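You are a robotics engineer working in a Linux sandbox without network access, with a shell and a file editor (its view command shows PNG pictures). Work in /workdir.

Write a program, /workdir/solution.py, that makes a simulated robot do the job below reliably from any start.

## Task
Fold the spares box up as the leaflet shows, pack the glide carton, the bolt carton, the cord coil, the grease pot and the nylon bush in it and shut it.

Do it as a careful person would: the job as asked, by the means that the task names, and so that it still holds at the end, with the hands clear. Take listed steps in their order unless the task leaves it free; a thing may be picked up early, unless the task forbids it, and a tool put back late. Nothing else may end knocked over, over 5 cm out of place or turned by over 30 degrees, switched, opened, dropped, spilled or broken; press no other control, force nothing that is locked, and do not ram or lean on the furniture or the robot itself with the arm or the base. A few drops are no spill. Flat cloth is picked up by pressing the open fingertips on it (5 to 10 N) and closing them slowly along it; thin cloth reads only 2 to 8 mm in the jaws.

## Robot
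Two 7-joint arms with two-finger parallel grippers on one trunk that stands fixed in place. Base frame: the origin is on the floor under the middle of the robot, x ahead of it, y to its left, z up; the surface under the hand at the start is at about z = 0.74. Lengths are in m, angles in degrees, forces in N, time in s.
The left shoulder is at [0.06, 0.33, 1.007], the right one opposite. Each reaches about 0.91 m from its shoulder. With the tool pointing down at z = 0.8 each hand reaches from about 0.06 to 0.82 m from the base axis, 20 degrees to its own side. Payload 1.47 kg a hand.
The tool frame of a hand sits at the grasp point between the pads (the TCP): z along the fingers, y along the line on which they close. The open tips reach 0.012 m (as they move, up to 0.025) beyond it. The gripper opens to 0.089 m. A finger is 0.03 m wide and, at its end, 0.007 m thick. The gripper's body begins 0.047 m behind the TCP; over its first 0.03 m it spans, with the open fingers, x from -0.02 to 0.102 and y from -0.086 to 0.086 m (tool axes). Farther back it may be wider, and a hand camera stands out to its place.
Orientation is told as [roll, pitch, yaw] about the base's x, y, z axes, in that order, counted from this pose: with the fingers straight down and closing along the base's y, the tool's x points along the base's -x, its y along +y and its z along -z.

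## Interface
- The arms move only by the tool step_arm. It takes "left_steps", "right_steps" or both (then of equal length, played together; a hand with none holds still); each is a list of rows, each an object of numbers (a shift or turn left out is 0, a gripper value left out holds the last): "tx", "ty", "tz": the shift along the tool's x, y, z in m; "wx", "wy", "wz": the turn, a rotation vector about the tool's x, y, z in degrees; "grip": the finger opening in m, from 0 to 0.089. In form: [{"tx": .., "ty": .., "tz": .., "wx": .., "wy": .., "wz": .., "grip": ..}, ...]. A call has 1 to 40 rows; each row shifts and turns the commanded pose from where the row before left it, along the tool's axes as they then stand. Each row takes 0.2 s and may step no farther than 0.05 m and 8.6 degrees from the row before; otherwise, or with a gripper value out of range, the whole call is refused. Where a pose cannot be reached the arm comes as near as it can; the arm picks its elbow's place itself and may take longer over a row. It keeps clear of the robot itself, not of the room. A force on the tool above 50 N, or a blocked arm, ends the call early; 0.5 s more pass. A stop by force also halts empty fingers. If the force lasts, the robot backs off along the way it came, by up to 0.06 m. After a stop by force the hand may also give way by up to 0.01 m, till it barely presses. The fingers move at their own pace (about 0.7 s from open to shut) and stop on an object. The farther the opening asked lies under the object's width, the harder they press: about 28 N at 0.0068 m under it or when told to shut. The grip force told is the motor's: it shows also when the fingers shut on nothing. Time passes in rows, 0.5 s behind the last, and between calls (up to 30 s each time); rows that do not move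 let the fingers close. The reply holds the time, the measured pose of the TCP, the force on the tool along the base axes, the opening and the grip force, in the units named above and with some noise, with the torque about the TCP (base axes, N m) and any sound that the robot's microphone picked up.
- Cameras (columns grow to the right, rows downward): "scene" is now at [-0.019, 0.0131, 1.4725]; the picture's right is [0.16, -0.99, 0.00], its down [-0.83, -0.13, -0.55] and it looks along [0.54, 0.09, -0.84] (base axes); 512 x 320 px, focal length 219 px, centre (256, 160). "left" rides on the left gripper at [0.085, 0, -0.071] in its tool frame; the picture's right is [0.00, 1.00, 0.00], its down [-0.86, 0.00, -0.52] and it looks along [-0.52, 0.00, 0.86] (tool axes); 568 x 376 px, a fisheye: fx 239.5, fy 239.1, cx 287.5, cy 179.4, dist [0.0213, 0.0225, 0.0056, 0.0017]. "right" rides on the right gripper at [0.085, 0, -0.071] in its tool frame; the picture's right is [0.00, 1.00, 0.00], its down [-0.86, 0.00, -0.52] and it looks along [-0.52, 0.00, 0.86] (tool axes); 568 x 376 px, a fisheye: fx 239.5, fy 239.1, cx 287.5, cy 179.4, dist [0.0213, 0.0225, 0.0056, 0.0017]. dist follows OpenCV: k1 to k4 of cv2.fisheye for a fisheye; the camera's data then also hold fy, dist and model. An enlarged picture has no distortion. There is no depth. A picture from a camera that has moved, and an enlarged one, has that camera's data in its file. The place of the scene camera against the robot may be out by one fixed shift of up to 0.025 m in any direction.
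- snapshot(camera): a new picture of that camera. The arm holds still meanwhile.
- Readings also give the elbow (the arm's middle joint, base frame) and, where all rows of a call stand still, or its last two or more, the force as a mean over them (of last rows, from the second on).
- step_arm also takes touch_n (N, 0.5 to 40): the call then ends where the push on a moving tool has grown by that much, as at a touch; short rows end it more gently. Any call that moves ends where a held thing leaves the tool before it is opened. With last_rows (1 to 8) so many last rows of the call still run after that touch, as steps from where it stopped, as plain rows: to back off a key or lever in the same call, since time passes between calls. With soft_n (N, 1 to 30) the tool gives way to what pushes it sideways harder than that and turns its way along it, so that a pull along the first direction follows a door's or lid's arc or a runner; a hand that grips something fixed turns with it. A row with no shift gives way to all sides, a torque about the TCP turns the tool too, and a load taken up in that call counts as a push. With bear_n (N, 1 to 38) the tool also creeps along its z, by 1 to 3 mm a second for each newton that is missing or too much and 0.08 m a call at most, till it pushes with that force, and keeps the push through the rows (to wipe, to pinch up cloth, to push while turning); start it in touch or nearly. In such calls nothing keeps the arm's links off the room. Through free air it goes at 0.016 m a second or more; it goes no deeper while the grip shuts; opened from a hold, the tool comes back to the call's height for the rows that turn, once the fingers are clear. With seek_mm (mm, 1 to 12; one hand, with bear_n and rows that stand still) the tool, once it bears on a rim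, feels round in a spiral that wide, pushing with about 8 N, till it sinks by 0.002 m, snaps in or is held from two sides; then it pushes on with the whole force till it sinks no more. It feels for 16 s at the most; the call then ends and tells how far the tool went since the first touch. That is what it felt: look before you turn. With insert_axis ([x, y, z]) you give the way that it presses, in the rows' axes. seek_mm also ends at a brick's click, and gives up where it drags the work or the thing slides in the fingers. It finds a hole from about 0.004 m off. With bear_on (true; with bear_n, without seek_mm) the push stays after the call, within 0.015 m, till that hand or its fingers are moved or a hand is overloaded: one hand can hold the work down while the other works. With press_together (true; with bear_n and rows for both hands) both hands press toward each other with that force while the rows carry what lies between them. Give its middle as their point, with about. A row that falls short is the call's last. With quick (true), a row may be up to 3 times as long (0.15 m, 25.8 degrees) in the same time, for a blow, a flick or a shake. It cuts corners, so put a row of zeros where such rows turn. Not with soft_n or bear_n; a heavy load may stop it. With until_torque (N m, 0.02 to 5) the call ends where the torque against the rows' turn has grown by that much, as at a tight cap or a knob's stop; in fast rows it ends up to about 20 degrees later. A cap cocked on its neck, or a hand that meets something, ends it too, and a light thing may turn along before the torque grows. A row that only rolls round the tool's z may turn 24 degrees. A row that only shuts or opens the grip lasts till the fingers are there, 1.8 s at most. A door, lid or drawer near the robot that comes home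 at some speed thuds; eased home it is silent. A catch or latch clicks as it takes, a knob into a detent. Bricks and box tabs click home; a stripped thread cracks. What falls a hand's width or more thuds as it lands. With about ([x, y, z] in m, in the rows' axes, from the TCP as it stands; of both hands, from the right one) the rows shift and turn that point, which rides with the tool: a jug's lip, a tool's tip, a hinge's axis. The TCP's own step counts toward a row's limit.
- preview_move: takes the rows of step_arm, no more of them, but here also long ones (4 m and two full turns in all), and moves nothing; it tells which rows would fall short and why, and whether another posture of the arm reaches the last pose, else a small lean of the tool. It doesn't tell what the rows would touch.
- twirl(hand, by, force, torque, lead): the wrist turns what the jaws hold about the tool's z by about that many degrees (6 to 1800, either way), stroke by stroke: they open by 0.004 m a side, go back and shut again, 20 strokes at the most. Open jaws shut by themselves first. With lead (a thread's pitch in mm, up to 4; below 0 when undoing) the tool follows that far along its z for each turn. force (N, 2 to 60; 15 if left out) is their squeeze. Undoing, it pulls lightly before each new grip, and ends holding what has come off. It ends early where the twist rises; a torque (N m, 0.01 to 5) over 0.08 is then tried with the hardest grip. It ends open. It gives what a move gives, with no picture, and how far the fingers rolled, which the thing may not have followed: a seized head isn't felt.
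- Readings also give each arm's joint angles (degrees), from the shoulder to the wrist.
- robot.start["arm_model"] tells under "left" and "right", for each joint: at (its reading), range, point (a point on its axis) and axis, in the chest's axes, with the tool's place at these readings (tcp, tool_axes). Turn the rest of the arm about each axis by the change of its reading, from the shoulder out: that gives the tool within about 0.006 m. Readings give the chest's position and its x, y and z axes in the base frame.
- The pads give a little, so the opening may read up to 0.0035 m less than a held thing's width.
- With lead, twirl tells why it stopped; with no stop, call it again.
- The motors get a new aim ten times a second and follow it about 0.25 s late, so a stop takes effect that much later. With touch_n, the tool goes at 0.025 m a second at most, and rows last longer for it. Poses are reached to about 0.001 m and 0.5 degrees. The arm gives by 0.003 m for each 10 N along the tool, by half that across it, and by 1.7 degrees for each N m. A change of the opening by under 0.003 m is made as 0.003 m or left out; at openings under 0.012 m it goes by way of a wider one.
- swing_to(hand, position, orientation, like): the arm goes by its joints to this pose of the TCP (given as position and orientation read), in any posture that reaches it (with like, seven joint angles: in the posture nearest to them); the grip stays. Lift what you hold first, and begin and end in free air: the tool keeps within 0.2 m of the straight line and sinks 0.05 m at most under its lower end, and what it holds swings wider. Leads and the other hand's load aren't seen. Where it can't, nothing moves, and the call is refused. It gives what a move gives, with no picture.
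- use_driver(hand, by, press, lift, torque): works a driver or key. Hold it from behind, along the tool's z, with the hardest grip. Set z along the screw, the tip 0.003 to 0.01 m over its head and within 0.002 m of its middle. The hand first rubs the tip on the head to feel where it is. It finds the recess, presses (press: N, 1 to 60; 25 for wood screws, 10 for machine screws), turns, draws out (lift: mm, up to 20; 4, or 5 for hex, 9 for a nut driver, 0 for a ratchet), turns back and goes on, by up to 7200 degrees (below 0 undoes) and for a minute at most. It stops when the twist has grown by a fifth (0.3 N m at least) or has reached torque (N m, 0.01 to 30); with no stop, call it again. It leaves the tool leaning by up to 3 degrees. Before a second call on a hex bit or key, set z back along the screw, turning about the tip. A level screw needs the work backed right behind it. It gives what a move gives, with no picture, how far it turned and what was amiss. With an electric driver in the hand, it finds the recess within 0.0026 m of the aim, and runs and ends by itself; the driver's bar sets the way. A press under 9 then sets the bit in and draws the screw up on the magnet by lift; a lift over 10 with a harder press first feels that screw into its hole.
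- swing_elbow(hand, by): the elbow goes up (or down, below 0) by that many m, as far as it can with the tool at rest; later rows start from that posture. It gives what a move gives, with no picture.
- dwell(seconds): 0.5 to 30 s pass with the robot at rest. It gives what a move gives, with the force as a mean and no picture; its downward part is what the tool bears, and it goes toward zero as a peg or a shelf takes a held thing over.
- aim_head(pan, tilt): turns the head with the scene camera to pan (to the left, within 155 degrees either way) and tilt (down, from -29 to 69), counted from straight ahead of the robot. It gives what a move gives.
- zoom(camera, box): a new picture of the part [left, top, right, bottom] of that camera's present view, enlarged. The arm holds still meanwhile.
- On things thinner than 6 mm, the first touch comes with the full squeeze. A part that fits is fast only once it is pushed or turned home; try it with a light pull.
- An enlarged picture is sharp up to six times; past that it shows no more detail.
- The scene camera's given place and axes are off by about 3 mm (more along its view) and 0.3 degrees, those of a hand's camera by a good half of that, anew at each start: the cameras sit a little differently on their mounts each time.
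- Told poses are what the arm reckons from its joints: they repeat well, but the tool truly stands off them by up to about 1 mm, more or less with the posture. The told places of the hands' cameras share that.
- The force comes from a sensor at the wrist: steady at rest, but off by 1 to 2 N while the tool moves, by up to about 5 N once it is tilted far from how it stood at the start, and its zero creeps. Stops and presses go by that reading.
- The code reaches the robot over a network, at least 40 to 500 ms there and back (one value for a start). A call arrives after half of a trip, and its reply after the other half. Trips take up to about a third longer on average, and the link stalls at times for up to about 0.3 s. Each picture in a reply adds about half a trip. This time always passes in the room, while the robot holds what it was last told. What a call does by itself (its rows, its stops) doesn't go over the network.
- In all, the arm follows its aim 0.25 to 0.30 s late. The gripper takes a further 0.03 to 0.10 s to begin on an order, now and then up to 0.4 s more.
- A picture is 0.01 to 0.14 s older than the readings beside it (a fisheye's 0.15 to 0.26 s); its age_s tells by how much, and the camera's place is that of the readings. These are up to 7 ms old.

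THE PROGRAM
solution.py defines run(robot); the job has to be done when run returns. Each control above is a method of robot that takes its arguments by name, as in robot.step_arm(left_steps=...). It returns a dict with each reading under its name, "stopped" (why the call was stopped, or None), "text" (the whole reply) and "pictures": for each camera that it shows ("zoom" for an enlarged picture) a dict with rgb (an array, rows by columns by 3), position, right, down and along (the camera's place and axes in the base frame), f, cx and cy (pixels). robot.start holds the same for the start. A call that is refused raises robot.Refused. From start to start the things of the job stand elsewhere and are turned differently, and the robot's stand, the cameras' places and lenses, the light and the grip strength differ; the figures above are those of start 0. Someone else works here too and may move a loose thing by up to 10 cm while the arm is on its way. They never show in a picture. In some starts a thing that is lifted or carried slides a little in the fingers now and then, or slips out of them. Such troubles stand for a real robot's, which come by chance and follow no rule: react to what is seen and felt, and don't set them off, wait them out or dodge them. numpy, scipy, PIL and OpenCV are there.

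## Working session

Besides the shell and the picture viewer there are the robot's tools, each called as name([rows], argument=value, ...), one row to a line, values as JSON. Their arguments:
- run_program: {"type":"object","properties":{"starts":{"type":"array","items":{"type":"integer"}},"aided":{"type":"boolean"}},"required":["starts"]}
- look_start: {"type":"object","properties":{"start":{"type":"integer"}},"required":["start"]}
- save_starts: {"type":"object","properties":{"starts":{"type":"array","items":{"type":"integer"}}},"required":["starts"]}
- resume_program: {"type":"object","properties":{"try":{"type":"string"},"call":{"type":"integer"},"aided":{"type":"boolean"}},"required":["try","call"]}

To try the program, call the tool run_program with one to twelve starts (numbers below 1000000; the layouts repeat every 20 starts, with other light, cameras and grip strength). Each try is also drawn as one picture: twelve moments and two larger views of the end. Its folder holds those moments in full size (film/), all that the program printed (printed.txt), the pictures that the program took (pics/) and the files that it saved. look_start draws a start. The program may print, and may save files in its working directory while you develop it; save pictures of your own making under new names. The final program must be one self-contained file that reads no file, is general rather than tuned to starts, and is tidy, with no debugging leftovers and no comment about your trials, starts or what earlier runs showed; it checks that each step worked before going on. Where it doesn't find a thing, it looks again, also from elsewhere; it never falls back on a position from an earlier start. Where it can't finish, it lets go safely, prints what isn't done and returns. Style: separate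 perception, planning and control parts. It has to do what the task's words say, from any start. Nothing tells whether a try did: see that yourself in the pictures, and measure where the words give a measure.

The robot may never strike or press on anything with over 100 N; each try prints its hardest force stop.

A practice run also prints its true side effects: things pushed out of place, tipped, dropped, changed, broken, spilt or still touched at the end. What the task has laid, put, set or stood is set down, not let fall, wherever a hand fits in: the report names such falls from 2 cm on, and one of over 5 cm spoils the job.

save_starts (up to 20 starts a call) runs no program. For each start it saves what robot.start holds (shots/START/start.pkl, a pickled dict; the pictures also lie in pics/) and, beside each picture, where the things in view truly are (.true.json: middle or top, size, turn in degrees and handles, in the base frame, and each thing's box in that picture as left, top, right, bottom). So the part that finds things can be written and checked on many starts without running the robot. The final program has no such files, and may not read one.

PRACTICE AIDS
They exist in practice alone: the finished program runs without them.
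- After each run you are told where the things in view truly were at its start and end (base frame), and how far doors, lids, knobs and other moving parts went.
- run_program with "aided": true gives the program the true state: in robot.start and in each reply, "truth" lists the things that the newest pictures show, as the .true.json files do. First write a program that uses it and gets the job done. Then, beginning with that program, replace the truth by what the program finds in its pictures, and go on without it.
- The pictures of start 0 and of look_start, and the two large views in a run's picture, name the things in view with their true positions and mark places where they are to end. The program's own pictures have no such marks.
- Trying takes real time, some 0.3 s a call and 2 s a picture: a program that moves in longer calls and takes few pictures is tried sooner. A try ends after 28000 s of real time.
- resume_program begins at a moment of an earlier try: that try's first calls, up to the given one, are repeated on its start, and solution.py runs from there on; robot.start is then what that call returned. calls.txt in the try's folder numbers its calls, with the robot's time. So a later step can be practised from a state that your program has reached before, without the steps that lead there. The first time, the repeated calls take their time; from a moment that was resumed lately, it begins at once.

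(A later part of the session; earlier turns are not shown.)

```bash
cd /workdir && cat src/2_perception.py
```

```text
# ======================================================================================
# Perception
# ======================================================================================

PANEL_NAMES = list(PANELS)


class View:
    """A picture and its camera. `mount` corrects the camera's place and turn (6 values)."""

    def __init__(self, picture, mount=(0,) * 6):
        self.picture = picture
        self.mount = mount
        self.fisheye = picture.get("model") == "fisheye"
        axes = np.column_stack([picture[axis] for axis in ("right", "down", "along")])
        self.position = np.array(picture["position"]) * 1000 + axes @ mount[:3]
        self.axes = axes @ Rotation.from_rotvec(mount[3:], degrees=True).as_matrix()
        self.centre = np.array([picture["cx"], picture["cy"]])
        self.focal = np.array([picture["f"], picture.get("fy", picture["f"])])

    @cached_property
    def white(self):
        """The logarithm of the bare table's colour: the commonest grey on its plane."""
        pixels = self.project(table_grid(Frame(520, 100), 8, 30))
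        colours = np.log(self.colours(pixels)[self.shows(pixels)] + 8)
        grey = colours[(np.abs(colours[:, 0] - colours[:, 2]) < 0.3) & (colours[:, 1] > 4.2)]
        return np.median(grey, axis=0) if len(grey) > 30 else np.full(3, 5.1)

    def project(self, points):
        rays = (points - self.position) @ self.axes
        if not self.fisheye:
            return self.centre + self.focal * rays[..., :2] / np.maximum(rays[..., 2:], 1)
        off_axis = np.maximum(np.linalg.norm(rays[..., :2], axis=-1, keepdims=True), 1e-9)
        angle = np.minimum(np.arctan2(off_axis, rays[..., 2:]), 1.5)
        bent = angle * np.polyval([*self.picture["dist"][::-1], 1], angle ** 2)
        return self.centre + self.focal * rays[..., :2] * bent / off_axis

    def shows(self, pixels):
        """Which pixels are in the picture, clear of a fisheye's rim and its own gripper."""
        height, width = self.picture["rgb"].shape[:2]
        inside = np.all((pixels > 2) & (pixels < (width - 3, height - 3)), axis=-1)
        if self.fisheye:
            inside &= np.linalg.norm((pixels - self.centre) / self.focal, axis=-1) < 1.1
            inside &= pixels[..., 1] < 0.84 * height
        return inside

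    def colours(self, pixels):
        """The colours at a two-dimensional array of pixels."""
        return cv2.remap(self.picture["rgb"].astype(np.float32), pixels.astype(np.float32),
                         None, cv2.INTER_LINEAR, borderMode=cv2.BORDER_REPLICATE)

    def profiles(self, pixels, normals, offsets):
        """The colours along a short line across each edge point."""
        return self.colours(pixels[:, None] + normals[:, None] * offsets[:, None])


def warmth(colours):
    """High on brown card and low on the grey table, in light and in shade."""
    return np.log((colours[..., 0] + 8) / (colours[..., 2] + 8))


def edge_points(spacing=4):
    """Points along every panel's outline: panel index, place on the flat blank, direction."""
    owners, points, directions = [], [], []
    for index, panel in enumerate(PANELS.values()):
        corners = np.array([vec(u, v, CARD / 2) for u, v in panel.outline])
        for start, end in zip(corners, np.roll(corners, -1, axis=0)):
            length = np.linalg.norm(end - start)
            count = max(1, round(length / spacing))
            owners += [index] * count
            points += [start + (end - start) * (k + 0.5) / count for k in range(count)]
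            directions += [(end - start) / length] * count
    return np.array(owners), np.array(points), np.array(directions)


EDGE_OWNERS, EDGE_POINTS, EDGE_DIRECTIONS = edge_points()


def place(box, owners, points):
    """Where points of the flat blank are in the base frame, once it is folded like box."""
    def hinged(name, angle):
        panel, motion = PANELS[name], np.eye(4)
        motion[:3, :3] = turn(panel.axis, angle)
        motion[:3, 3] = panel.hinge - motion[:3, :3] @ panel.hinge
        return motion

    motions = {"": hinged("back wall", -box.angles["back wall"] * box.reared)}
    for name, panel in PANELS.items():
        motions[name] = motions[panel.parent] @ hinged(name, box.angles[name])
    motion = np.array([motions[name] for name in PANELS])[owners]
    return box.frame.to_base(np.einsum("nij,nj->ni", motion[:, :3, :3], points) + motion[:, :3, 3])


def projected_edges(view, box):
    """Each edge point's pixel on the card's two faces, and the edge's normal there."""
    under, over, ahead, middle = (
        view.project(place(box, EDGE_OWNERS, EDGE_POINTS + shift))
        for shift in (-CARD / 2 * Z, CARD / 2 * Z, EDGE_DIRECTIONS, 0))
    along = ahead - middle
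    along /= np.maximum(np.linalg.norm(along, axis=1, keepdims=True), 1e-9)
    return under, over, along[:, ::-1] * (1, -1)


def covered(view, under, over):
    """A function that tells which pixels the box covers."""
    scale = 2
    mask = np.zeros(np.array(view.picture["rgb"].shape[:2]) * scale, np.uint8)
    for index in range(len(PANELS)):
        own = EDGE_OWNERS == index
        for share in np.linspace(0, 1, 5):
            outline = (under[own] + share * (over[own] - under[own])).clip(-2000, 2000)
            cv2.fillPoly(mask, [np.round(outline * scale * 8).astype(np.int32)], 1, shift=3)
    return lambda pixels: ndimage.map_coordinates(
        mask, [pixels[..., 1] * scale, pixels[..., 0] * scale], order=0) > 0


def silhouette(view, box):
    """The edge points that should be seen against the table.

    Gives their panels, their places on the flat blank, their pixels and outward normals.
    """
    under, over, normals = projected_edges(view, box)
    covers = covered(view, under, over)
    found = []
    for outward in (normals, -normals):
        upper = np.sum((over - under) * outward, axis=1, keepdims=True) > 0
        pixels = np.where(upper, over, under)
        points = EDGE_POINTS + np.where(upper, 1, -1) * CARD / 2 * Z
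        free = view.shows(pixels) & view.shows(pixels + 4 * outward)
        for distance in (1.2, 3, 5):
            free &= ~covers(pixels + distance * outward)
        found.append((EDGE_OWNERS[free], points[free], pixels[free], outward[free]))
    return [np.concatenate(part) for part in zip(*found)]


def steepest(slopes, allowed, offsets):
    """For each row the offset of the highest allowed slope, near ones preferred, or NaN."""
    rows = np.arange(len(slopes))
    best = np.argmax(slopes * allowed / (1 + (offsets / offsets[-1]) ** 2), axis=1)
    before, peak, after = (slopes[rows, np.clip(best + k, 0, len(offsets) - 1)] for k in (-1, 0, 1))
    nudge = np.clip((after - before) / np.maximum(4 * peak - 2 * (before + after), 1e-6), -1, 1)
    return np.where(allowed[rows, best], offsets[best] + nudge * (offsets[1] - offsets[0]), np.nan)


def card_edges(view, pixels, normals, reach):
    """How far out along each normal card ends and table begins; NaN where it does not."""
    if not len(pixels):
        return np.zeros(0)
    offsets = np.arange(-reach - 3, reach + 3.1, 0.5)
    colours = view.profiles(pixels, normals, offsets)
    blue, warm = colours[..., 2], ndimage.uniform_filter1d(warmth(colours), 3)
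    rise = ndimage.gaussian_filter1d(blue, 1.2, order=1)[:, 6:-6]
    inner, outer = np.s_[:, :-12], np.s_[:, 12:]
    onto_table = ((warm[inner] - warm[outer] > 0.25) & (blue[outer] > 1.2 * blue[inner])
                  & (rise > 0.03 * blue[outer]))
    return steepest(rise, onto_table, offsets[6:-6])


def agreement(view, box):
    """The share of the box's expected outline that the picture bears out."""
    _, _, pixels, normals = silhouette(view, box)
    return np.sum(np.abs(card_edges(view, pixels, normals, 4)) < 2) / max(len(pixels), 60)


def fit_outline(prior, spread, outlines, reaches):
    """Adjust values until a model's outline lies on the edges found near it.

    `outlines(values, reach)` gives, for each picture, a function from values to the
    outline's pixels, their normals, and how far off along those an edge was found.
    `spread` is how far each value may be from its prior; 0 fixes it.
    """
    prior, spread = np.array(prior, float), np.array(spread, float)
    free, values = np.flatnonzero(spread), prior.copy()
    stiffness = np.diag(spread[free] ** -2)
    for reach in reaches:
        slopes, misses = [], []
        for pixels_at, normals, miss in outlines(values, reach):
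            moved = [pixels_at(values + 0.01 * unit) for unit in np.eye(len(values))[free]]
            slope = np.sum((np.array(moved) - pixels_at(values)) * normals, axis=2).T / 0.01
            slopes.append(slope[np.isfinite(miss)])
            misses.append(miss[np.isfinite(miss)])
        slope, miss, step = np.concatenate(slopes), np.concatenate(misses), np.zeros(len(free))
        for _ in range(8):
            weight = 0.5 / (1 + ((miss - slope @ step) / (0.4 * reach)) ** 2) ** 2
            step = np.linalg.solve(slope.T * weight @ slope + stiffness,
                                   slope.T * weight @ miss + stiffness @ (prior - values)[free])
        values[free] += step
    return values


def fit_box(views, box, loose=(), skip=(), moves=True, calibrate=False):
    """Fit the box's place, the angles of its loose panels, and the camera's mount.

    Panels in `skip` are left out of the outline. Gives the box and the mount.
    """
    def unpack(values):
        return replace(box, frame=Frame(*values[:3]), angles=dict(zip(PANELS, values[9:])))

    def outline(view, values, reach):
        def pixels_at(trial):
            return View(view.picture, trial[3:9]).project(place(unpack(trial), owners, points))

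        view = View(view.picture, values[3:9])
        found = silhouette(view, unpack(values))
        owners, points, pixels, normals = (part[~np.isin(found[0], skip)] for part in found)
        return pixels_at, normals, card_edges(view, pixels, normals, reach)

    values = fit_outline(
        [box.frame.x, box.frame.y, box.frame.heading, *views[0].mount, *box.angles.values()],
        [*np.multiply([15, 15, 5], moves), *np.repeat([2, 0.2], 3) * calibrate,
         *[3 * (name in loose) for name in PANELS]],
        lambda values, reach: [outline(view, values, reach) for view in views],
        reaches=(12, 8, 5, 3, 2, 2))
    return unpack(values), values[3:9]


def swung_by(box, name):
    """The indices of the panels that move when the named one is folded."""
    def lineage(parent):
        return [PANEL_NAMES.index(parent)] + [
            index for child, panel in PANELS.items() if panel.parent == parent
            for index in lineage(child)]

    if box.reared and name == "back wall":
        return [index for index in range(len(PANELS)) if index not in lineage(name)]
    return lineage(name)


def brownness(view, pixels):
    """1 on card, -1 on the table and 0 outside the picture."""
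    shown, warm = view.shows(pixels), warmth(view.colours(pixels))
    return np.clip((warm - (view.white[0] - view.white[2]) - 0.35) / 0.15, -1, 1) * shown


def scan_angle(view, box, name):
    """The angle at which a panel covers brown card and its edges lie on sharp lines."""
    height, width = view.picture["rgb"].shape[:2]
    pixels = np.dstack(np.meshgrid(np.arange(0, width, 2), np.arange(0, height, 2)))
    brown = brownness(view, pixels)
    moving = np.isin(EDGE_OWNERS, swung_by(box, name))
    moving &= np.abs((EDGE_POINTS - PANELS[name].hinge) @ PANELS[name].out) > 15
    angles, scores = np.arange(0.0, 115, 1.5), []
    for angle in angles:
        under, over, normals = projected_edges(view, box.folded({name: angle}))
        score = 0.25 * np.sum(brown[covered(view, under, over)(pixels)])
        use = moving & view.shows(over) & view.shows(under)
        for face in (under, over) if use.any() else ():
            sides = np.log(view.profiles(face[use], normals[use], np.array([-0.7, 0.7])) + 8)
            score += np.minimum(np.abs(sides[:, 1] - sides[:, 0]).max(axis=1), 0.4).sum()
        scores.append(score)
    return angles[np.argmax(ndimage.gaussian_filter1d(scores, 0.7))]


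def table_grid(centre, cell, half, z=0.0):
    """A square of points around a frame's origin, as rows along y and columns along x."""
    steps = np.arange(-half, half + 1) * cell
    xs, ys = np.meshgrid(steps, steps)
    return np.dstack([centre.x + xs, centre.y + ys, np.full(xs.shape, TABLE_Z + z)])


def search_box(view, box, turns):
    """The place on the table where the box's shape best covers brown card."""
    cell, half = 4, 110
    pixels = view.project(table_grid(box.frame, cell, 2 * half))
    brown = brownness(view, pixels).astype(np.float32)
    found = []
    for heading in box.frame.heading + np.asarray(turns):
        trial = replace(box, frame=replace(box.frame, heading=heading))
        shape = covered(view, *projected_edges(view, trial)[:2])(pixels[half:-half, half:-half])
        stencil = 2.0 * shape - ndimage.binary_dilation(shape, iterations=6)
        _, score, _, spot = cv2.minMaxLoc(
            cv2.matchTemplate(brown, stencil.astype(np.float32), cv2.TM_CCORR))
        x, y = (np.array(spot) - half) * cell
        found.append((score, box.frame.x + x, box.frame.y + y, wrap(heading)))
    return replace(box, frame=Frame(*max(found)[1:]))


def likeness(spare, view, colours):
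    """From 0 to 1: how much like the spare's own colour these colours are."""
    red, green, blue = np.moveaxis(np.log(colours + 8) - view.white, -1, 0)
    measures = {
        "blue": (blue - red - 0.1) / 0.5,
        "green": (np.minimum(green - red, 2 * (green - blue)) - 0.05) / 0.3,
        "yellow": (green - blue - 2 * np.abs(red - green) - 0.1) / 0.4,
        "black": (-np.maximum(red, blue) - 0.6) / 0.5,
        "white": (blue + 0.7) / 0.9,
    }
    return np.clip(measures[spare.colour], 0, 1)


def spare_outline(spare, count=64):
    """Points round a spare's footprint, in its own frame."""
    angles = (np.arange(count) + 0.5) * 360 / count
    rays = np.column_stack([cos(angles), sin(angles), np.zeros(count)])
    if not spare.round:
        rays /= np.abs(rays).max(axis=1, keepdims=True)
    return rays * vec(spare.length / 2, spare.width / 2)


def search_spare(view, spare, centre, reach):
    """The place within reach of centre that looks most like the spare, and how much."""
    cell, size = 2, 24
    half = round(reach / cell) + size
    grid = table_grid(centre, cell, half, spare.height)
    pixels = view.project(grid)
    like = likeness(spare, view, view.colours(pixels)).astype(np.float32)
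    unseen = ndimage.maximum_filter(~view.shows(pixels), size)[size:-size, size:-size]
    found = []
    for heading in [0] if spare.round else range(0, 180, 10):
        along, across, _ = np.abs(np.moveaxis(
            Frame(0, 0, heading).to_local(table_grid(Frame(0, 0), cell, size)), -1, 0))
        outside = (np.hypot(along, across) - spare.length / 2 if spare.round
                   else np.maximum(along - spare.length / 2, across - spare.width / 2))
        body = (outside < 0) & (outside > -spare.rim)
        scores = [cv2.matchTemplate(like, (body / body.sum() - other / other.sum()).astype(np.float32),
                                    cv2.TM_CCORR)
                  for other in ((outside > 2) & (outside < 14), outside < -spare.rim - 2)
                  if other.any()]
        _, score, _, (column, row) = cv2.minMaxLoc(np.min(scores, axis=0) * ~unseen)
        found.append((score, *grid[row + size, column + size, :2], heading))
    score, *spot = max(found)
    return Sighting(Frame(*spot), 0.0), score


def fit_spare(views, spare, sighting, base_spread=6.0):
    """Fit a spare's place, heading and height. Gives the sighting and the least agreement."""
    footprint = spare_outline(spare)

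    def outline(view, values, reach):
        def pixels_at(trial, points=None):
            points = footprint + heights * Z if points is None else points
            return view.project(Frame(*trial[:3]).to_base(points + trial[3] * Z))

        low, high = (pixels_at(values, footprint + z * Z) for z in spare.shown)
        along = np.roll(high, -1, axis=0) - np.roll(high, 1, axis=0)
        normals = along[:, ::-1] * (1, -1) / np.linalg.norm(along, axis=1, keepdims=True)
        normals *= np.sign(np.sum((high - high.mean(axis=0)) * normals, axis=1, keepdims=True))
        heights = np.where(np.sum((high - low) * normals, axis=1, keepdims=True) > 0,
                           spare.shown[1], spare.shown[0])
        offsets, pixels = np.arange(-reach, reach + 0.1, 0.5), pixels_at(values)
        like = likeness(spare, view, view.profiles(pixels, normals, offsets))
        fall = -ndimage.gaussian_filter1d(like, 1.2, order=1, mode="nearest")
        allowed = (fall > 0.02) & view.shows(pixels)[:, None]
        return pixels_at, normals, steepest(fall, allowed, offsets)

    frame = sighting.frame
    values = fit_outline([frame.x, frame.y, frame.heading, sighting.base],
                         [10, 10, 10 * (not spare.round), base_spread],
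                         lambda values, reach: [outline(view, values, reach) for view in views],
                         reaches=(12, 8, 5, 3, 3))
    return (Sighting(Frame(*values[:3]), values[3]),
            min(np.mean(np.abs(outline(view, values, 5)[2]) < 2.5) for view in views))


class Eye:
    """Finds the box and the spares in pictures, and knows how the cameras are mounted."""

    def __init__(self):
        self.mounts = {}

    def view(self, picture):
        return View(picture, self.mounts.get(picture["camera"], np.zeros(6)))

    def search(self, picture, guess):
        """Roughly where the box is, at any heading."""
        return search_box(self.view(picture), guess, range(-180, 180, 5))

    def calibrate(self, pictures, box):
        """Learn a camera's mount from the blank; several views also settle the blank's place."""
        views = [View(picture) for picture in pictures]
        box, mount = fit_box(views, box, moves=len(views) > 1, calibrate=True)
        if min(agreement(View(picture, mount), box) for picture in pictures) < 0.5:
            return False
        self.mounts[pictures[0]["camera"]] = mount
        return True

    def box(self, picture, guess, loose=()):
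        """The box as it now is, or None. Its `loose` panels may be at any angle."""
        view = self.view(picture)
        guesses = [guess]
        if "back wall" in loose and guess.angles["back wall"] > 20:
            guesses.append(replace(guess, reared=not guess.reared))
        found = []
        for search in (False, True):
            for box in guesses:
                if search:
                    box = search_box(view, box, range(-45, 46, 5))
                box, _ = fit_box([view], box, skip=[k for n in loose for k in swung_by(box, n)])
                for name in loose:
                    box = box.folded({name: scan_angle(view, box, name)})
                box, _ = fit_box([view], box, loose)
                found.append((agreement(view, box), box))
            score, box = max(found, key=lambda entry: entry[0])
            if score > 0.75:
                break
        return box if score > 0.55 else None

    def moved(self, picture, box):
        """Whether some other place of the box explains the picture clearly better."""
        view = self.view(picture)
        here, _ = fit_box([view], box)
        there, _ = fit_box([view], search_box(view, box, range(-45, 46, 5)))
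        stayed = agreement(view, here if here.frame.near(box.frame, 6, 2.5) else box)
        return any(agreement(view, other) > stayed + 0.2 for other in (here, there))

    def spare(self, spare, picture, centre, reach):
        """A spare within reach of centre, or None."""
        view = self.view(picture)
        sighting, score = search_spare(view, spare, centre, reach)
        if score < 0.2:
            return None
        sighting, share = fit_spare([view], spare, replace(sighting, base=5.0), base_spread=2)
        return sighting if share > 0.5 else None

    def spare_again(self, spare, pictures, sighting):
        """The sighting made exact from several sides, or None if the spare is not there."""
        exact, share = fit_spare([self.view(picture) for picture in pictures], spare, sighting)
        return exact if share > 0.5 and -5 < exact.base < 35 else None
```

```bash
cd /workdir && cat src/3_planning.py src/4_control.py
```

```text
# ======================================================================================
# Planning: poses and paths of the fingertips in the box's frame
# ======================================================================================

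# Where the box is slid for each part of the work, so that both arms reach it.
SIDES_STATION = Frame(460, 180)
FRONT_STATION = Frame(500, 185)
LID_STATION = Frame(420, 185)

TOOL_DOWN = np.diag([-1.0, 1.0, -1.0])
FINGER_HALF_WIDTH = 15.5
FINGER_PLATE = 6.2
FINGER_BACK = 12.7
# The corners of two shut fingers, in the tool's axes from their tip.
SHUT_CORNERS = np.array(
    [(x, y, 0) for x in (-FINGER_HALF_WIDTH, FINGER_HALF_WIDTH)
     for y in (-FINGER_PLATE, FINGER_PLATE)]
    + [(x, y, -8) for x in (-8, 8) for y in (-FINGER_BACK, FINGER_BACK)])


def finger_reach(gap):
    """How far the fingertips reach beyond the TCP at that opening."""
    return np.interp(gap, [0, 20, 30, 40, 50, 60, 75, 89],
                     [24.3, 24.7, 24.4, 23.7, 22.6, 21.0, 17.3, 12.2])


@dataclass(frozen=True)
class Pose:
    """The point between the fingertips, the hand's yaw and lean, and its opening.

    At yaw 0 the fingers close along v. The hand's top leans toward +u and +v.
    """

    tip: np.ndarray
    yaw: float
    lean_u: float = 0.0
    lean_v: float = 0.0
    gap: float = 0.0

    @property
    def axes(self):
        return turn(U, -self.lean_v) @ turn(V, self.lean_u) @ turn(Z, self.yaw) @ TOOL_DOWN

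    @property
    def tcp(self):
        return self.tip - self.axes[:, 2] * finger_reach(self.gap)

    def shifted(self, shift):
        return replace(self, tip=self.tip + shift)

    def at_height(self, z):
        return replace(self, tip=vec(*self.tip[:2], z))

    def opened(self, gap):
        return replace(self, gap=gap)

    def by_pad(self, side, inset=0.0):
        """Moved so that the pad of the finger on that side ends where the tip was."""
        closing = self.axes[:, 1]
        return self.shifted(-closing * np.sign(closing @ side) * (self.gap / 2 + inset))

    def touching(self, normal):
        """Moved so that shut fingers just touch the plane through the tip."""
        return self.shifted(-normal * (SHUT_CORNERS @ self.axes.T @ normal).min())

    def pitched(self, degrees, about_u):
        """Carried along with a box whose front rises by that angle about a line along v."""
        pivot = vec(about_u, 0)
        return replace(self, tip=pivot + turn(V, degrees) @ (self.tip - pivot),
                       lean_u=self.lean_u + degrees)


def between(start, end, step, twist):
    """Poses that lead from start to end in steps of that length and angle at the most."""
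    angles = np.array([[p.yaw, p.lean_u, p.lean_v] for p in (start, end)])
    count = int(np.ceil(max(1, np.linalg.norm(end.tcp - start.tcp) / step,
                            np.linalg.norm(angles[1] - angles[0]) / twist)))
    poses = []
    for share in np.arange(1, count + 1) / count:
        pose = Pose(np.zeros(3), *(angles[0] + share * (angles[1] - angles[0])), end.gap)
        poses.append(pose.shifted(start.tcp + share * (end.tcp - start.tcp) - pose.tcp))
    return poses


def park_pose(side):
    return Pose(vec(0, side * 250, 210), side * 180, gap=40)


def survey_pose(box):
    """From here the left hand's camera sees the whole box."""
    return Pose(vec(150 if box.reared else 60, 10, 250), 270, gap=80)


def floor_holder(side):
    return Pose(vec(0, side * 16), side * 180, lean_v=side * 22)


def wall_grip(side, u, yaw, z=13):
    """Fingers astride a side wall."""
    return Pose(vec(u, side * 89, z), yaw, gap=40)


@dataclass(frozen=True)
class Fold:
    """A panel that one hand raises off the table while the other holds the card down.

    Card springs back, so it is bent on to `over` and kept there for `hold` seconds;
    it must then rest at `least` or more.
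    """

    panel: str
    side: int
    yaw: float
    hinge: np.ndarray
    length: float
    over: float
    hold: float
    least: float
    holder: Pose

    @property
    def out(self):
        return PANELS[self.panel].out

    def pad(self, reach, z, gap=40, lean=6):
        """The outer finger's pad ends that far out from the hinge and at that height."""
        tip = self.hinge + self.out * reach + Z * z
        return Pose(tip, self.yaw, *(lean * self.out[:2]), gap).by_pad(self.out)

    def behind(self, angle):
        """The outer finger's pad on the back of the panel at that angle."""
        radius = self.length - 8
        return self.pad(radius * cos(angle) + CARD / 2 * sin(angle),
                        radius * sin(angle) + CARD / 2 * (1 - cos(angle)),
                        gap=np.interp(angle, [20, 70], [44, 22]),
                        lean=np.interp(angle, [90, 134, 150], [4, 15, 20]))

    def edge_arc(self, start):
        """The pad, pressed on the cut edge, takes it up far enough to leave a set."""
        return [start.shifted(self.length * (Z * sin(a) - self.out * (1 - cos(a))))
                for a in range(2, 41, 2)]

    def bend(self):
        angles = [*np.arange(15, self.over, 5), self.over]
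        return [self.pad(self.length - 3, 3, 44)] + [self.behind(a) for a in angles]

    def unbend(self):
        angles = np.arange(self.over - 10, self.over / 2 - 5, -10)
        return ([self.behind(a) for a in angles]
                + [self.pad(self.length, z, 36) for z in (45, 100)])


def side_fold(side):
    return Fold(side_panel(side), side, side * 180, vec(0, side * 86.5), 47.5,
                over=134, hold=30, least=68, holder=floor_holder(-side))


def wing_fold(side):
    """A wing has to lean inward, or it lands on the side wall."""
    holder = Pose(vec(195, -side * 30), -side * 270, lean_v=-side * 15)
    return Fold(wing_panel(side), side, side * 180, vec(200, side * 82), 40.5,
                over=161, hold=10, least=90, holder=holder)


def flap_fold():
    """The flap is left well short of square: its spring is what keeps the lid shut."""
    return Fold("lid flap", LEFT, 270, vec(260, 22), 40, over=105, hold=5, least=45,
                holder=Pose(vec(185, -35), -180, lean_v=-22))


@dataclass(frozen=True)
class EarFold:
    """The inner finger sweeps an ear in and pinches it against its side wall."""

    side: int
    end: int
    radius = 33
    hold = 5
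    least = 80

    @property
    def panel(self):
        return ear_panel(self.side, self.end)

    def pad(self, along, inward, gap, z=22):
        tip = vec(self.end * (71 + along + FINGER_HALF_WIDTH), self.side * (86.5 - inward), z)
        return Pose(tip, self.side * 180, gap=gap).by_pad(-self.side * V)

    def approach(self):
        return [self.pad(self.radius - 3, inward, 60) for inward in (-36, -12)]

    def sweep(self):
        return [self.pad(self.radius * cos(a), self.radius * sin(a) - 8 * max(cos(a), 0), 60)
                for a in range(0, 121, 10)]

    def pinch(self):
        over = 160 if self.end == FRONT else 164
        poses = []
        for angle in np.linspace(125, over, 6):
            inward = self.radius * sin(angle) + 1.5
            gap = max(12.5, inward + CARD / 2 + 0.4 * (over - angle))
            poses.append(self.pad(self.radius * cos(angle), inward, gap))
        return poses

    def leave(self):
        return [self.pad(self.radius * cos(angle), self.radius + 2, self.radius + 5, z)
                for angle, z in ((150, 22), (120, 22), (120, 100))]


class FrontRoll:
    """Front wall, wall top and inner wall are rolled over the ears in one movement."""

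    v = 20
    outer_face = -75.4
    chain = 99.5

    def shut(self, u, z, lean):
        return Pose(vec(u, self.v, z), 270, -lean)

    def under_end(self, angle, clear=0):
        """Shut fingers under the end of the three panels, raised as one to that angle."""
        lean = np.interp(angle, [30, 80], [12, 20])
        back = np.interp(angle, [12, 30, 60, 90], [12, 10.7, 10.7, 15]) + clear
        u = -74 - self.chain * cos(angle) + 18 * sin(lean) - back * cos(lean)
        z = CARD / 2 + self.chain * sin(angle) - 18 * cos(lean) - back * sin(lean)
        return self.shut(u, max(4, z), lean)

    def inner_wall(self, angle, radius):
        """A point of the inner wall's back, and its normal, that far over from upright."""
        hinge = vec(np.interp(angle, [0, 90], [-74, -67]), self.v, 49.4)
        normal = vec(-cos(angle), 0, sin(angle))
        return hinge + radius * vec(sin(angle), 0, cos(angle)) + CARD / 2 * normal, normal

    def on_inner_wall(self, angle, lean=20):
        point, normal = self.inner_wall(angle, np.interp(angle, [0, 90], [34, 32]))
        return Pose(point, 270, -lean).touching(normal)

    def inner_finger(self, point, lean, gap):
        return Pose(point, 270, -lean, gap=gap).by_pad(U, FINGER_PLATE / 2)

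    def astride(self, angle, slack=1):
        """The inner finger on the inner wall, the outer one on the front wall."""
        lean = np.interp(angle, [110, 165], [20, 0])
        point = self.inner_wall(angle, np.interp(angle, [95, 180], [36, 31]))[0]
        point = point + FINGER_PLATE / 2 * vec(cos(lean), 0, sin(lean))
        gap = (point[0] - self.outer_face) / cos(lean) - FINGER_PLATE / 2 + slack
        return self.inner_finger(point, lean, max(gap, 9))

    def squeeze(self, span, z, gap=None):
        return Pose(vec(self.outer_face + span / 2, self.v, z), 270,
                    gap=span if gap is None else gap)

    def raise_wall(self):
        return [self.under_end(a) for a in range(12, 91, 3)]

    def fold_over(self):
        return ([self.on_inner_wall(a) for a in range(10, 91, 10)]
                + [self.on_inner_wall(95, lean) for lean in (8, -6)])

    def straddle(self):
        """The hand opens round the front wall while the inner finger keeps its place."""
        point = self.on_inner_wall(95, -6).tip + vec(FINGER_PLATE / 2, 0, -0.3)
        return ([self.inner_finger(point, -6, gap) for gap in range(12, 61, 4)]
                + [self.inner_finger(point, lean, 60) for lean in range(-6, 21, 4)]
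                + [self.astride(97, slack) for slack in (12, 8, 4, 1)])

    def fold_down(self):
        return [self.astride(a) for a in range(100, 161, 4)]

    def push_tabs(self):
        """The tabs scrape along the floor, so they are pushed from low down."""
        spans = [34] + [span for span in (28, 24, 21, 18, 15) for _ in range(3)]
        return [self.squeeze(30, 17)] + [self.squeeze(span, 9) for span in spans]

    def on_wall_top(self):
        return Pose(vec(-67, self.v, 58), 180)


def wing_hook(angle):
    """Shut fingers from the left under the lid, raised with the back wall to that angle."""
    lean = np.interp(angle, [10, 50], [35, 50])
    depth = np.interp(angle, [10, 50, 90], [14, 22, 27])
    edge = vec(74 + 126 * cos(angle) + CARD / 2 * sin(angle), 122.5,
               126 * sin(angle) + CARD / 2 * (1 - cos(angle)))
    tip = (edge + depth * vec(0, -sin(lean), -cos(lean))
           - FINGER_HALF_WIDTH * vec(0, -cos(lean), sin(lean))
           + U * np.interp(angle, [0, 60, 90], [FINGER_PLATE, 7, FINGER_BACK]))
    return Pose(tip, 270, lean_v=lean)


def inside_lid(angle):
    """Shut fingers on the inside of the open lid at that angle from the table."""
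    normal = vec(-sin(angle), 0, cos(angle))
    point = vec(74 + 100 * cos(angle), 0, 100 * sin(angle)) + CARD * normal
    return Pose(point, 270).touching(normal)


def on_reared_tray(angle):
    """Shut fingers on the wall top of a tray that stands at that angle."""
    return Pose(vec(74 - 144 * cos(angle), 0, 144 * sin(angle))
                + 50.8 * vec(sin(angle), 0, cos(angle)), 180)


def behind_lid(angle):
    """Shut fingers behind the flap's hinge, with lid and back wall at that angle."""
    return Pose(vec(91 + 186 * cos(angle), 0, 186 * sin(angle) - 20.6), 180, lean_v=22)


def on_lid(ajar):
    """Shut fingers on the outside of a lid that is that far from shut."""
    radius = np.interp(ajar, [25, 45, 90], [55, 95, 115])
    normal = vec(sin(ajar), 0, cos(ajar))
    point = vec(74 - radius * cos(ajar), 0, 49.4 + radius * sin(ajar)) + 0.4 * normal
    return Pose(point, 180, lean_v=22).touching(normal)


def corner_holder():
    """On the front right corner, leaning out of the lid's way."""
    return Pose(vec(-74, -70, 51), 0, -25, -25)


def before_flap(u, z):
    """Shut fingers whose side meets the flap's edge at that place."""
    return Pose(vec(u - FINGER_HALF_WIDTH, 0, z + 2.2), 0, lean_v=-20)


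GRIP_HEIGHT = 9


def slot_yaw(spare):
    """Round spares go in gripped along u, cartons along v: there the fingers have room."""
    return -90 if spare.round else -180


def slot_pose(spare):
    return Pose(vec(*spare.slot, CARD + GRIP_HEIGHT), slot_yaw(spare), gap=spare.length - 4)


def pick_pose(spare, sighting, others, frame):
    """Open fingers round a spare; a round one is taken where its neighbours leave room."""
    def local(seen):
        return frame.to_local(seen.frame.to_base(vec(0, 0, seen.base)))

    def room(yaw):
        fingers = [centre + side * (spare.length / 2 + 15) * turn(Z, yaw) @ V
                   for side in (LEFT, RIGHT)]
        gaps = [np.linalg.norm((finger - local(seen))[:2]) - other.length / 2
                for finger in fingers for other, seen in others.items()]
        return min(gaps + [25]) - 0.02 * abs(yaw - slot_yaw(spare))

    centre = local(sighting)
    if spare.round:
        yaw = max(range(-180, 0, 15), key=room)
    else:
        yaw = -180 + wrap(sighting.frame.heading - frame.heading + 90, 180)
    return Pose(centre + Z * GRIP_HEIGHT, yaw, gap=spare.length + 16)


# ======================================================================================
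# Control
# ======================================================================================

ROWS_PER_CALL = 40
GUARD = 12
TRAVEL_Z = 170


class Arms:
    """Both hands, the robot's latest readings and the frame in which poses are meant."""

    def __init__(self, robot):
        self.robot = robot
        self.readings = dict(robot.start)
        self.frame = SIDES_STATION
        self.clicks = 0
        self.hands = {side: Hand(self, side) for side in (LEFT, RIGHT)}

    def __getitem__(self, side):
        return self.hands[side]

    def call(self, tool, **arguments):
        try:
            reply = getattr(self.robot, tool)(**arguments)
        except self.robot.Refused as refusal:
            raise Fault(f"{tool} was refused: {refusal}") from refusal
        self.readings.update(reply)
        for heard in re.findall(r"heard:(.*)", reply["text"]):
            self.clicks += heard.count("click")
        return reply

    def wait(self, seconds):
        self.call("dwell", seconds=seconds)

    def picture(self, camera):
        return {**self.call("snapshot", camera=camera)["pictures"][camera], "camera": camera}


class Hand:
    """Moves one hand. `aim` mirrors the pose that the robot has been told to hold."""

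    def __init__(self, arms, side):
        self.arms = arms
        self.side = side
        self.name = SIDE_NAMES[side]
        self.gap = self.width
        self.aim = self.measured()
        self.zero = np.zeros(3)

    def read(self, name):
        return self.arms.readings[f"{self.name}_{name}"]

    @property
    def width(self):
        return self.read("grip_width") * 1000

    @property
    def force(self):
        return (self.read("force") - self.zero) @ self.arms.frame.axes

    def tare(self):
        self.zero = np.array(self.read("force"))

    def measured(self):
        turned = Rotation.from_euler("xyz", self.read("orientation"), degrees=True)
        return np.array(self.read("position")) * 1000, turned.as_matrix() @ TOOL_DOWN

    def sync(self):
        self.aim = self.measured()

    def local(self, tcp, axes):
        """A pose of the base frame in the work frame, its yaw within the wrist's range."""
        axes = self.arms.frame.axes.T @ axes
        roll, pitch, yaw = Rotation.from_matrix(axes @ TOOL_DOWN).as_euler("XYZ", degrees=True)
        middle = self.side * 150 - self.arms.frame.heading
        tip = self.arms.frame.to_local(tcp) + axes[:, 2] * finger_reach(self.gap)
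        return Pose(tip, middle + wrap(yaw - middle), pitch, -roll, self.gap)

    @property
    def pose(self):
        return self.local(*self.aim)

    @property
    def tip(self):
        return self.local(*self.measured()).tip

    def send(self, path, **options):
        """One call of step_arm along (tcp, axes, gap) in the base frame."""
        rows = []
        for tcp, axes, gap in path:
            here, turned = self.aim
            shift = (tcp - here) @ turned
            twist = Rotation.from_matrix(turned.T @ axes).as_rotvec(degrees=True)
            shift *= min(1, 49 / max(np.linalg.norm(shift), 1e-9))
            twist *= min(1, 8.5 / max(np.linalg.norm(twist), 1e-9))
            row = {} if gap is None else {"grip": float(np.clip(gap, 0, 89)) / 1000}
            if max(np.linalg.norm(shift), np.linalg.norm(twist)) > 1e-4:
                row.update(zip(("tx", "ty", "tz", "wx", "wy", "wz"),
                               map(float, [*shift / 1000, *twist])))
            rows.append(row)
            self.aim = (here + turned @ shift,
                        turned @ Rotation.from_rotvec(twist, degrees=True).as_matrix())
        return self.arms.call("step_arm", **{f"{self.name}_steps": rows}, **options)

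    def resume(self):
        """Press again as before; a stop of the other hand has taken the push away."""
        tcp, axes = self.aim
        self.sync()
        here = self.aim[0]
        if np.linalg.norm(tcp - here) > 3:
            self.send([(here + (tcp - here) * min(1, k / 4), axes, None) for k in range(1, 7)])

    def follow(self, poses, step=40, twist=8, settle=0, **options):
        """Go through the poses. Tells why the robot stopped short, or None."""
        frame, last, path = self.arms.frame, self.pose, []
        for pose in poses:
            path += [(frame.to_base(p.tcp), frame.axes @ p.axes, p.gap)
                     for p in between(last, pose, step, twist)]
            last = pose
        path += [(*path[-1][:2], None)] * settle
        self.gap = last.gap
        while path:
            reply = self.send(path[:ROWS_PER_CALL], **options)
            done = ROWS_PER_CALL
            if reply["stopped"]:
                self.sync()
                self.arms[-self.side].resume()
                # Card that springs off a finger is told as a lost load: carry on.
                row = re.search(r"stopped in row (\d+)", reply["text"])
                if not row or "left the tool" not in reply["text"]:
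                    return reply["stopped"]
                done = max(int(row.group(1)) - 1, 1)
            path = path[done:]
        if np.linalg.norm(self.measured()[0] - self.aim[0]) > 3 + np.linalg.norm(self.read("force")):
            self.sync()
        return None

    def move(self, *poses, guarded=False, **options):
        """Go through the poses; if guarded, slowly and giving up at a light touch."""
        if guarded:
            options["touch_n"] = GUARD
        stopped = self.follow(poses, **options)
        if stopped:
            raise Fault(f"the {self.name} hand was stopped: {stopped}")

    def shift(self, shift, **options):
        self.move(self.pose.shifted(shift), **options)

    def travel(self, *poses):
        """Go through free air and make sure of having arrived."""
        for way in (poses, poses[-1:]):
            self.move(*way)
            self.sync()
            self.tare()
            if np.linalg.norm(self.tip - poses[-1].tip) < 5:
                return
        raise Fault(f"the {self.name} hand does not reach its place")

    def fly(self, pose, height=TRAVEL_Z):
        """Travel up, across at that height or more, and down."""
        here = self.pose
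        height = max(height, pose.tip[2])
        rise = [here.at_height(height)] if here.tip[2] < height - 5 else []
        fall = [pose] if pose.tip[2] < height else []
        self.travel(*rise, pose.at_height(height), *fall)

    def park(self, height=TRAVEL_Z):
        if np.linalg.norm(self.pose.tip - park_pose(self.side).tip) > 30:
            self.fly(park_pose(self.side), height)

    def grip(self, gap):
        self.move(self.pose.opened(gap), settle=3)

    def push(self, direction, newton, stiffness, stride, tries):
        """Step along a direction until the force at rest is right. Tells if it is."""
        for _ in range(tries):
            missing = newton + self.force @ direction
            if abs(missing) < 1:
                return True
            self.shift(direction * np.clip(missing / stiffness, -stride, stride), settle=2)
        return abs(newton + self.force @ direction) < 0.3 * newton + 1

    def press(self, newton):
        """Go down to a touch and bear on it, easing off any sideways drag."""
        self.tare()
        self.follow([self.pose.shifted(-15 * Z)], step=1.5, touch_n=2)
        for _ in range(8):
            force = self.force
            if abs(force[2] - newton) < 1.5:
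                return
            self.shift(vec(*force[:2] / 6, np.clip((force[2] - newton) / 3, -4, 4)), settle=2)
        if self.force[2] < newton / 2:
            raise Fault(f"the {self.name} hand finds nothing to press on")

    def hold(self, pose, newton):
        """Come down from above and hold the card at that pose."""
        self.fly(pose.at_height(max(pose.tip[2] + 50, 90)))
        self.move(pose.shifted(12 * Z), step=5, guarded=True)
        self.press(newton)

    def lift_off(self):
        self.shift(12 * Z, step=4, settle=2)
        self.sync()

    def pinch(self, pose):
        """Come down astride a wall and grip it."""
        self.fly(pose.at_height(100))
        self.move(pose, step=5, guarded=True)
        self.move(pose.shifted(-2.5 * np.sign(pose.tip[1]) * V).opened(0), settle=3)
        if not 0.5 < self.width < 8:
            raise Fault(f"the {self.name} hand has missed the wall")

    def unpinch(self):
        self.grip(24)
        self.sync()

    def slide(self, station):
        """Keep the pose toward the work while its frame goes to the station."""
        pose = self.pose
        self.arms.frame = station
        self.move(pose, step=10, twist=3, settle=2)
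```

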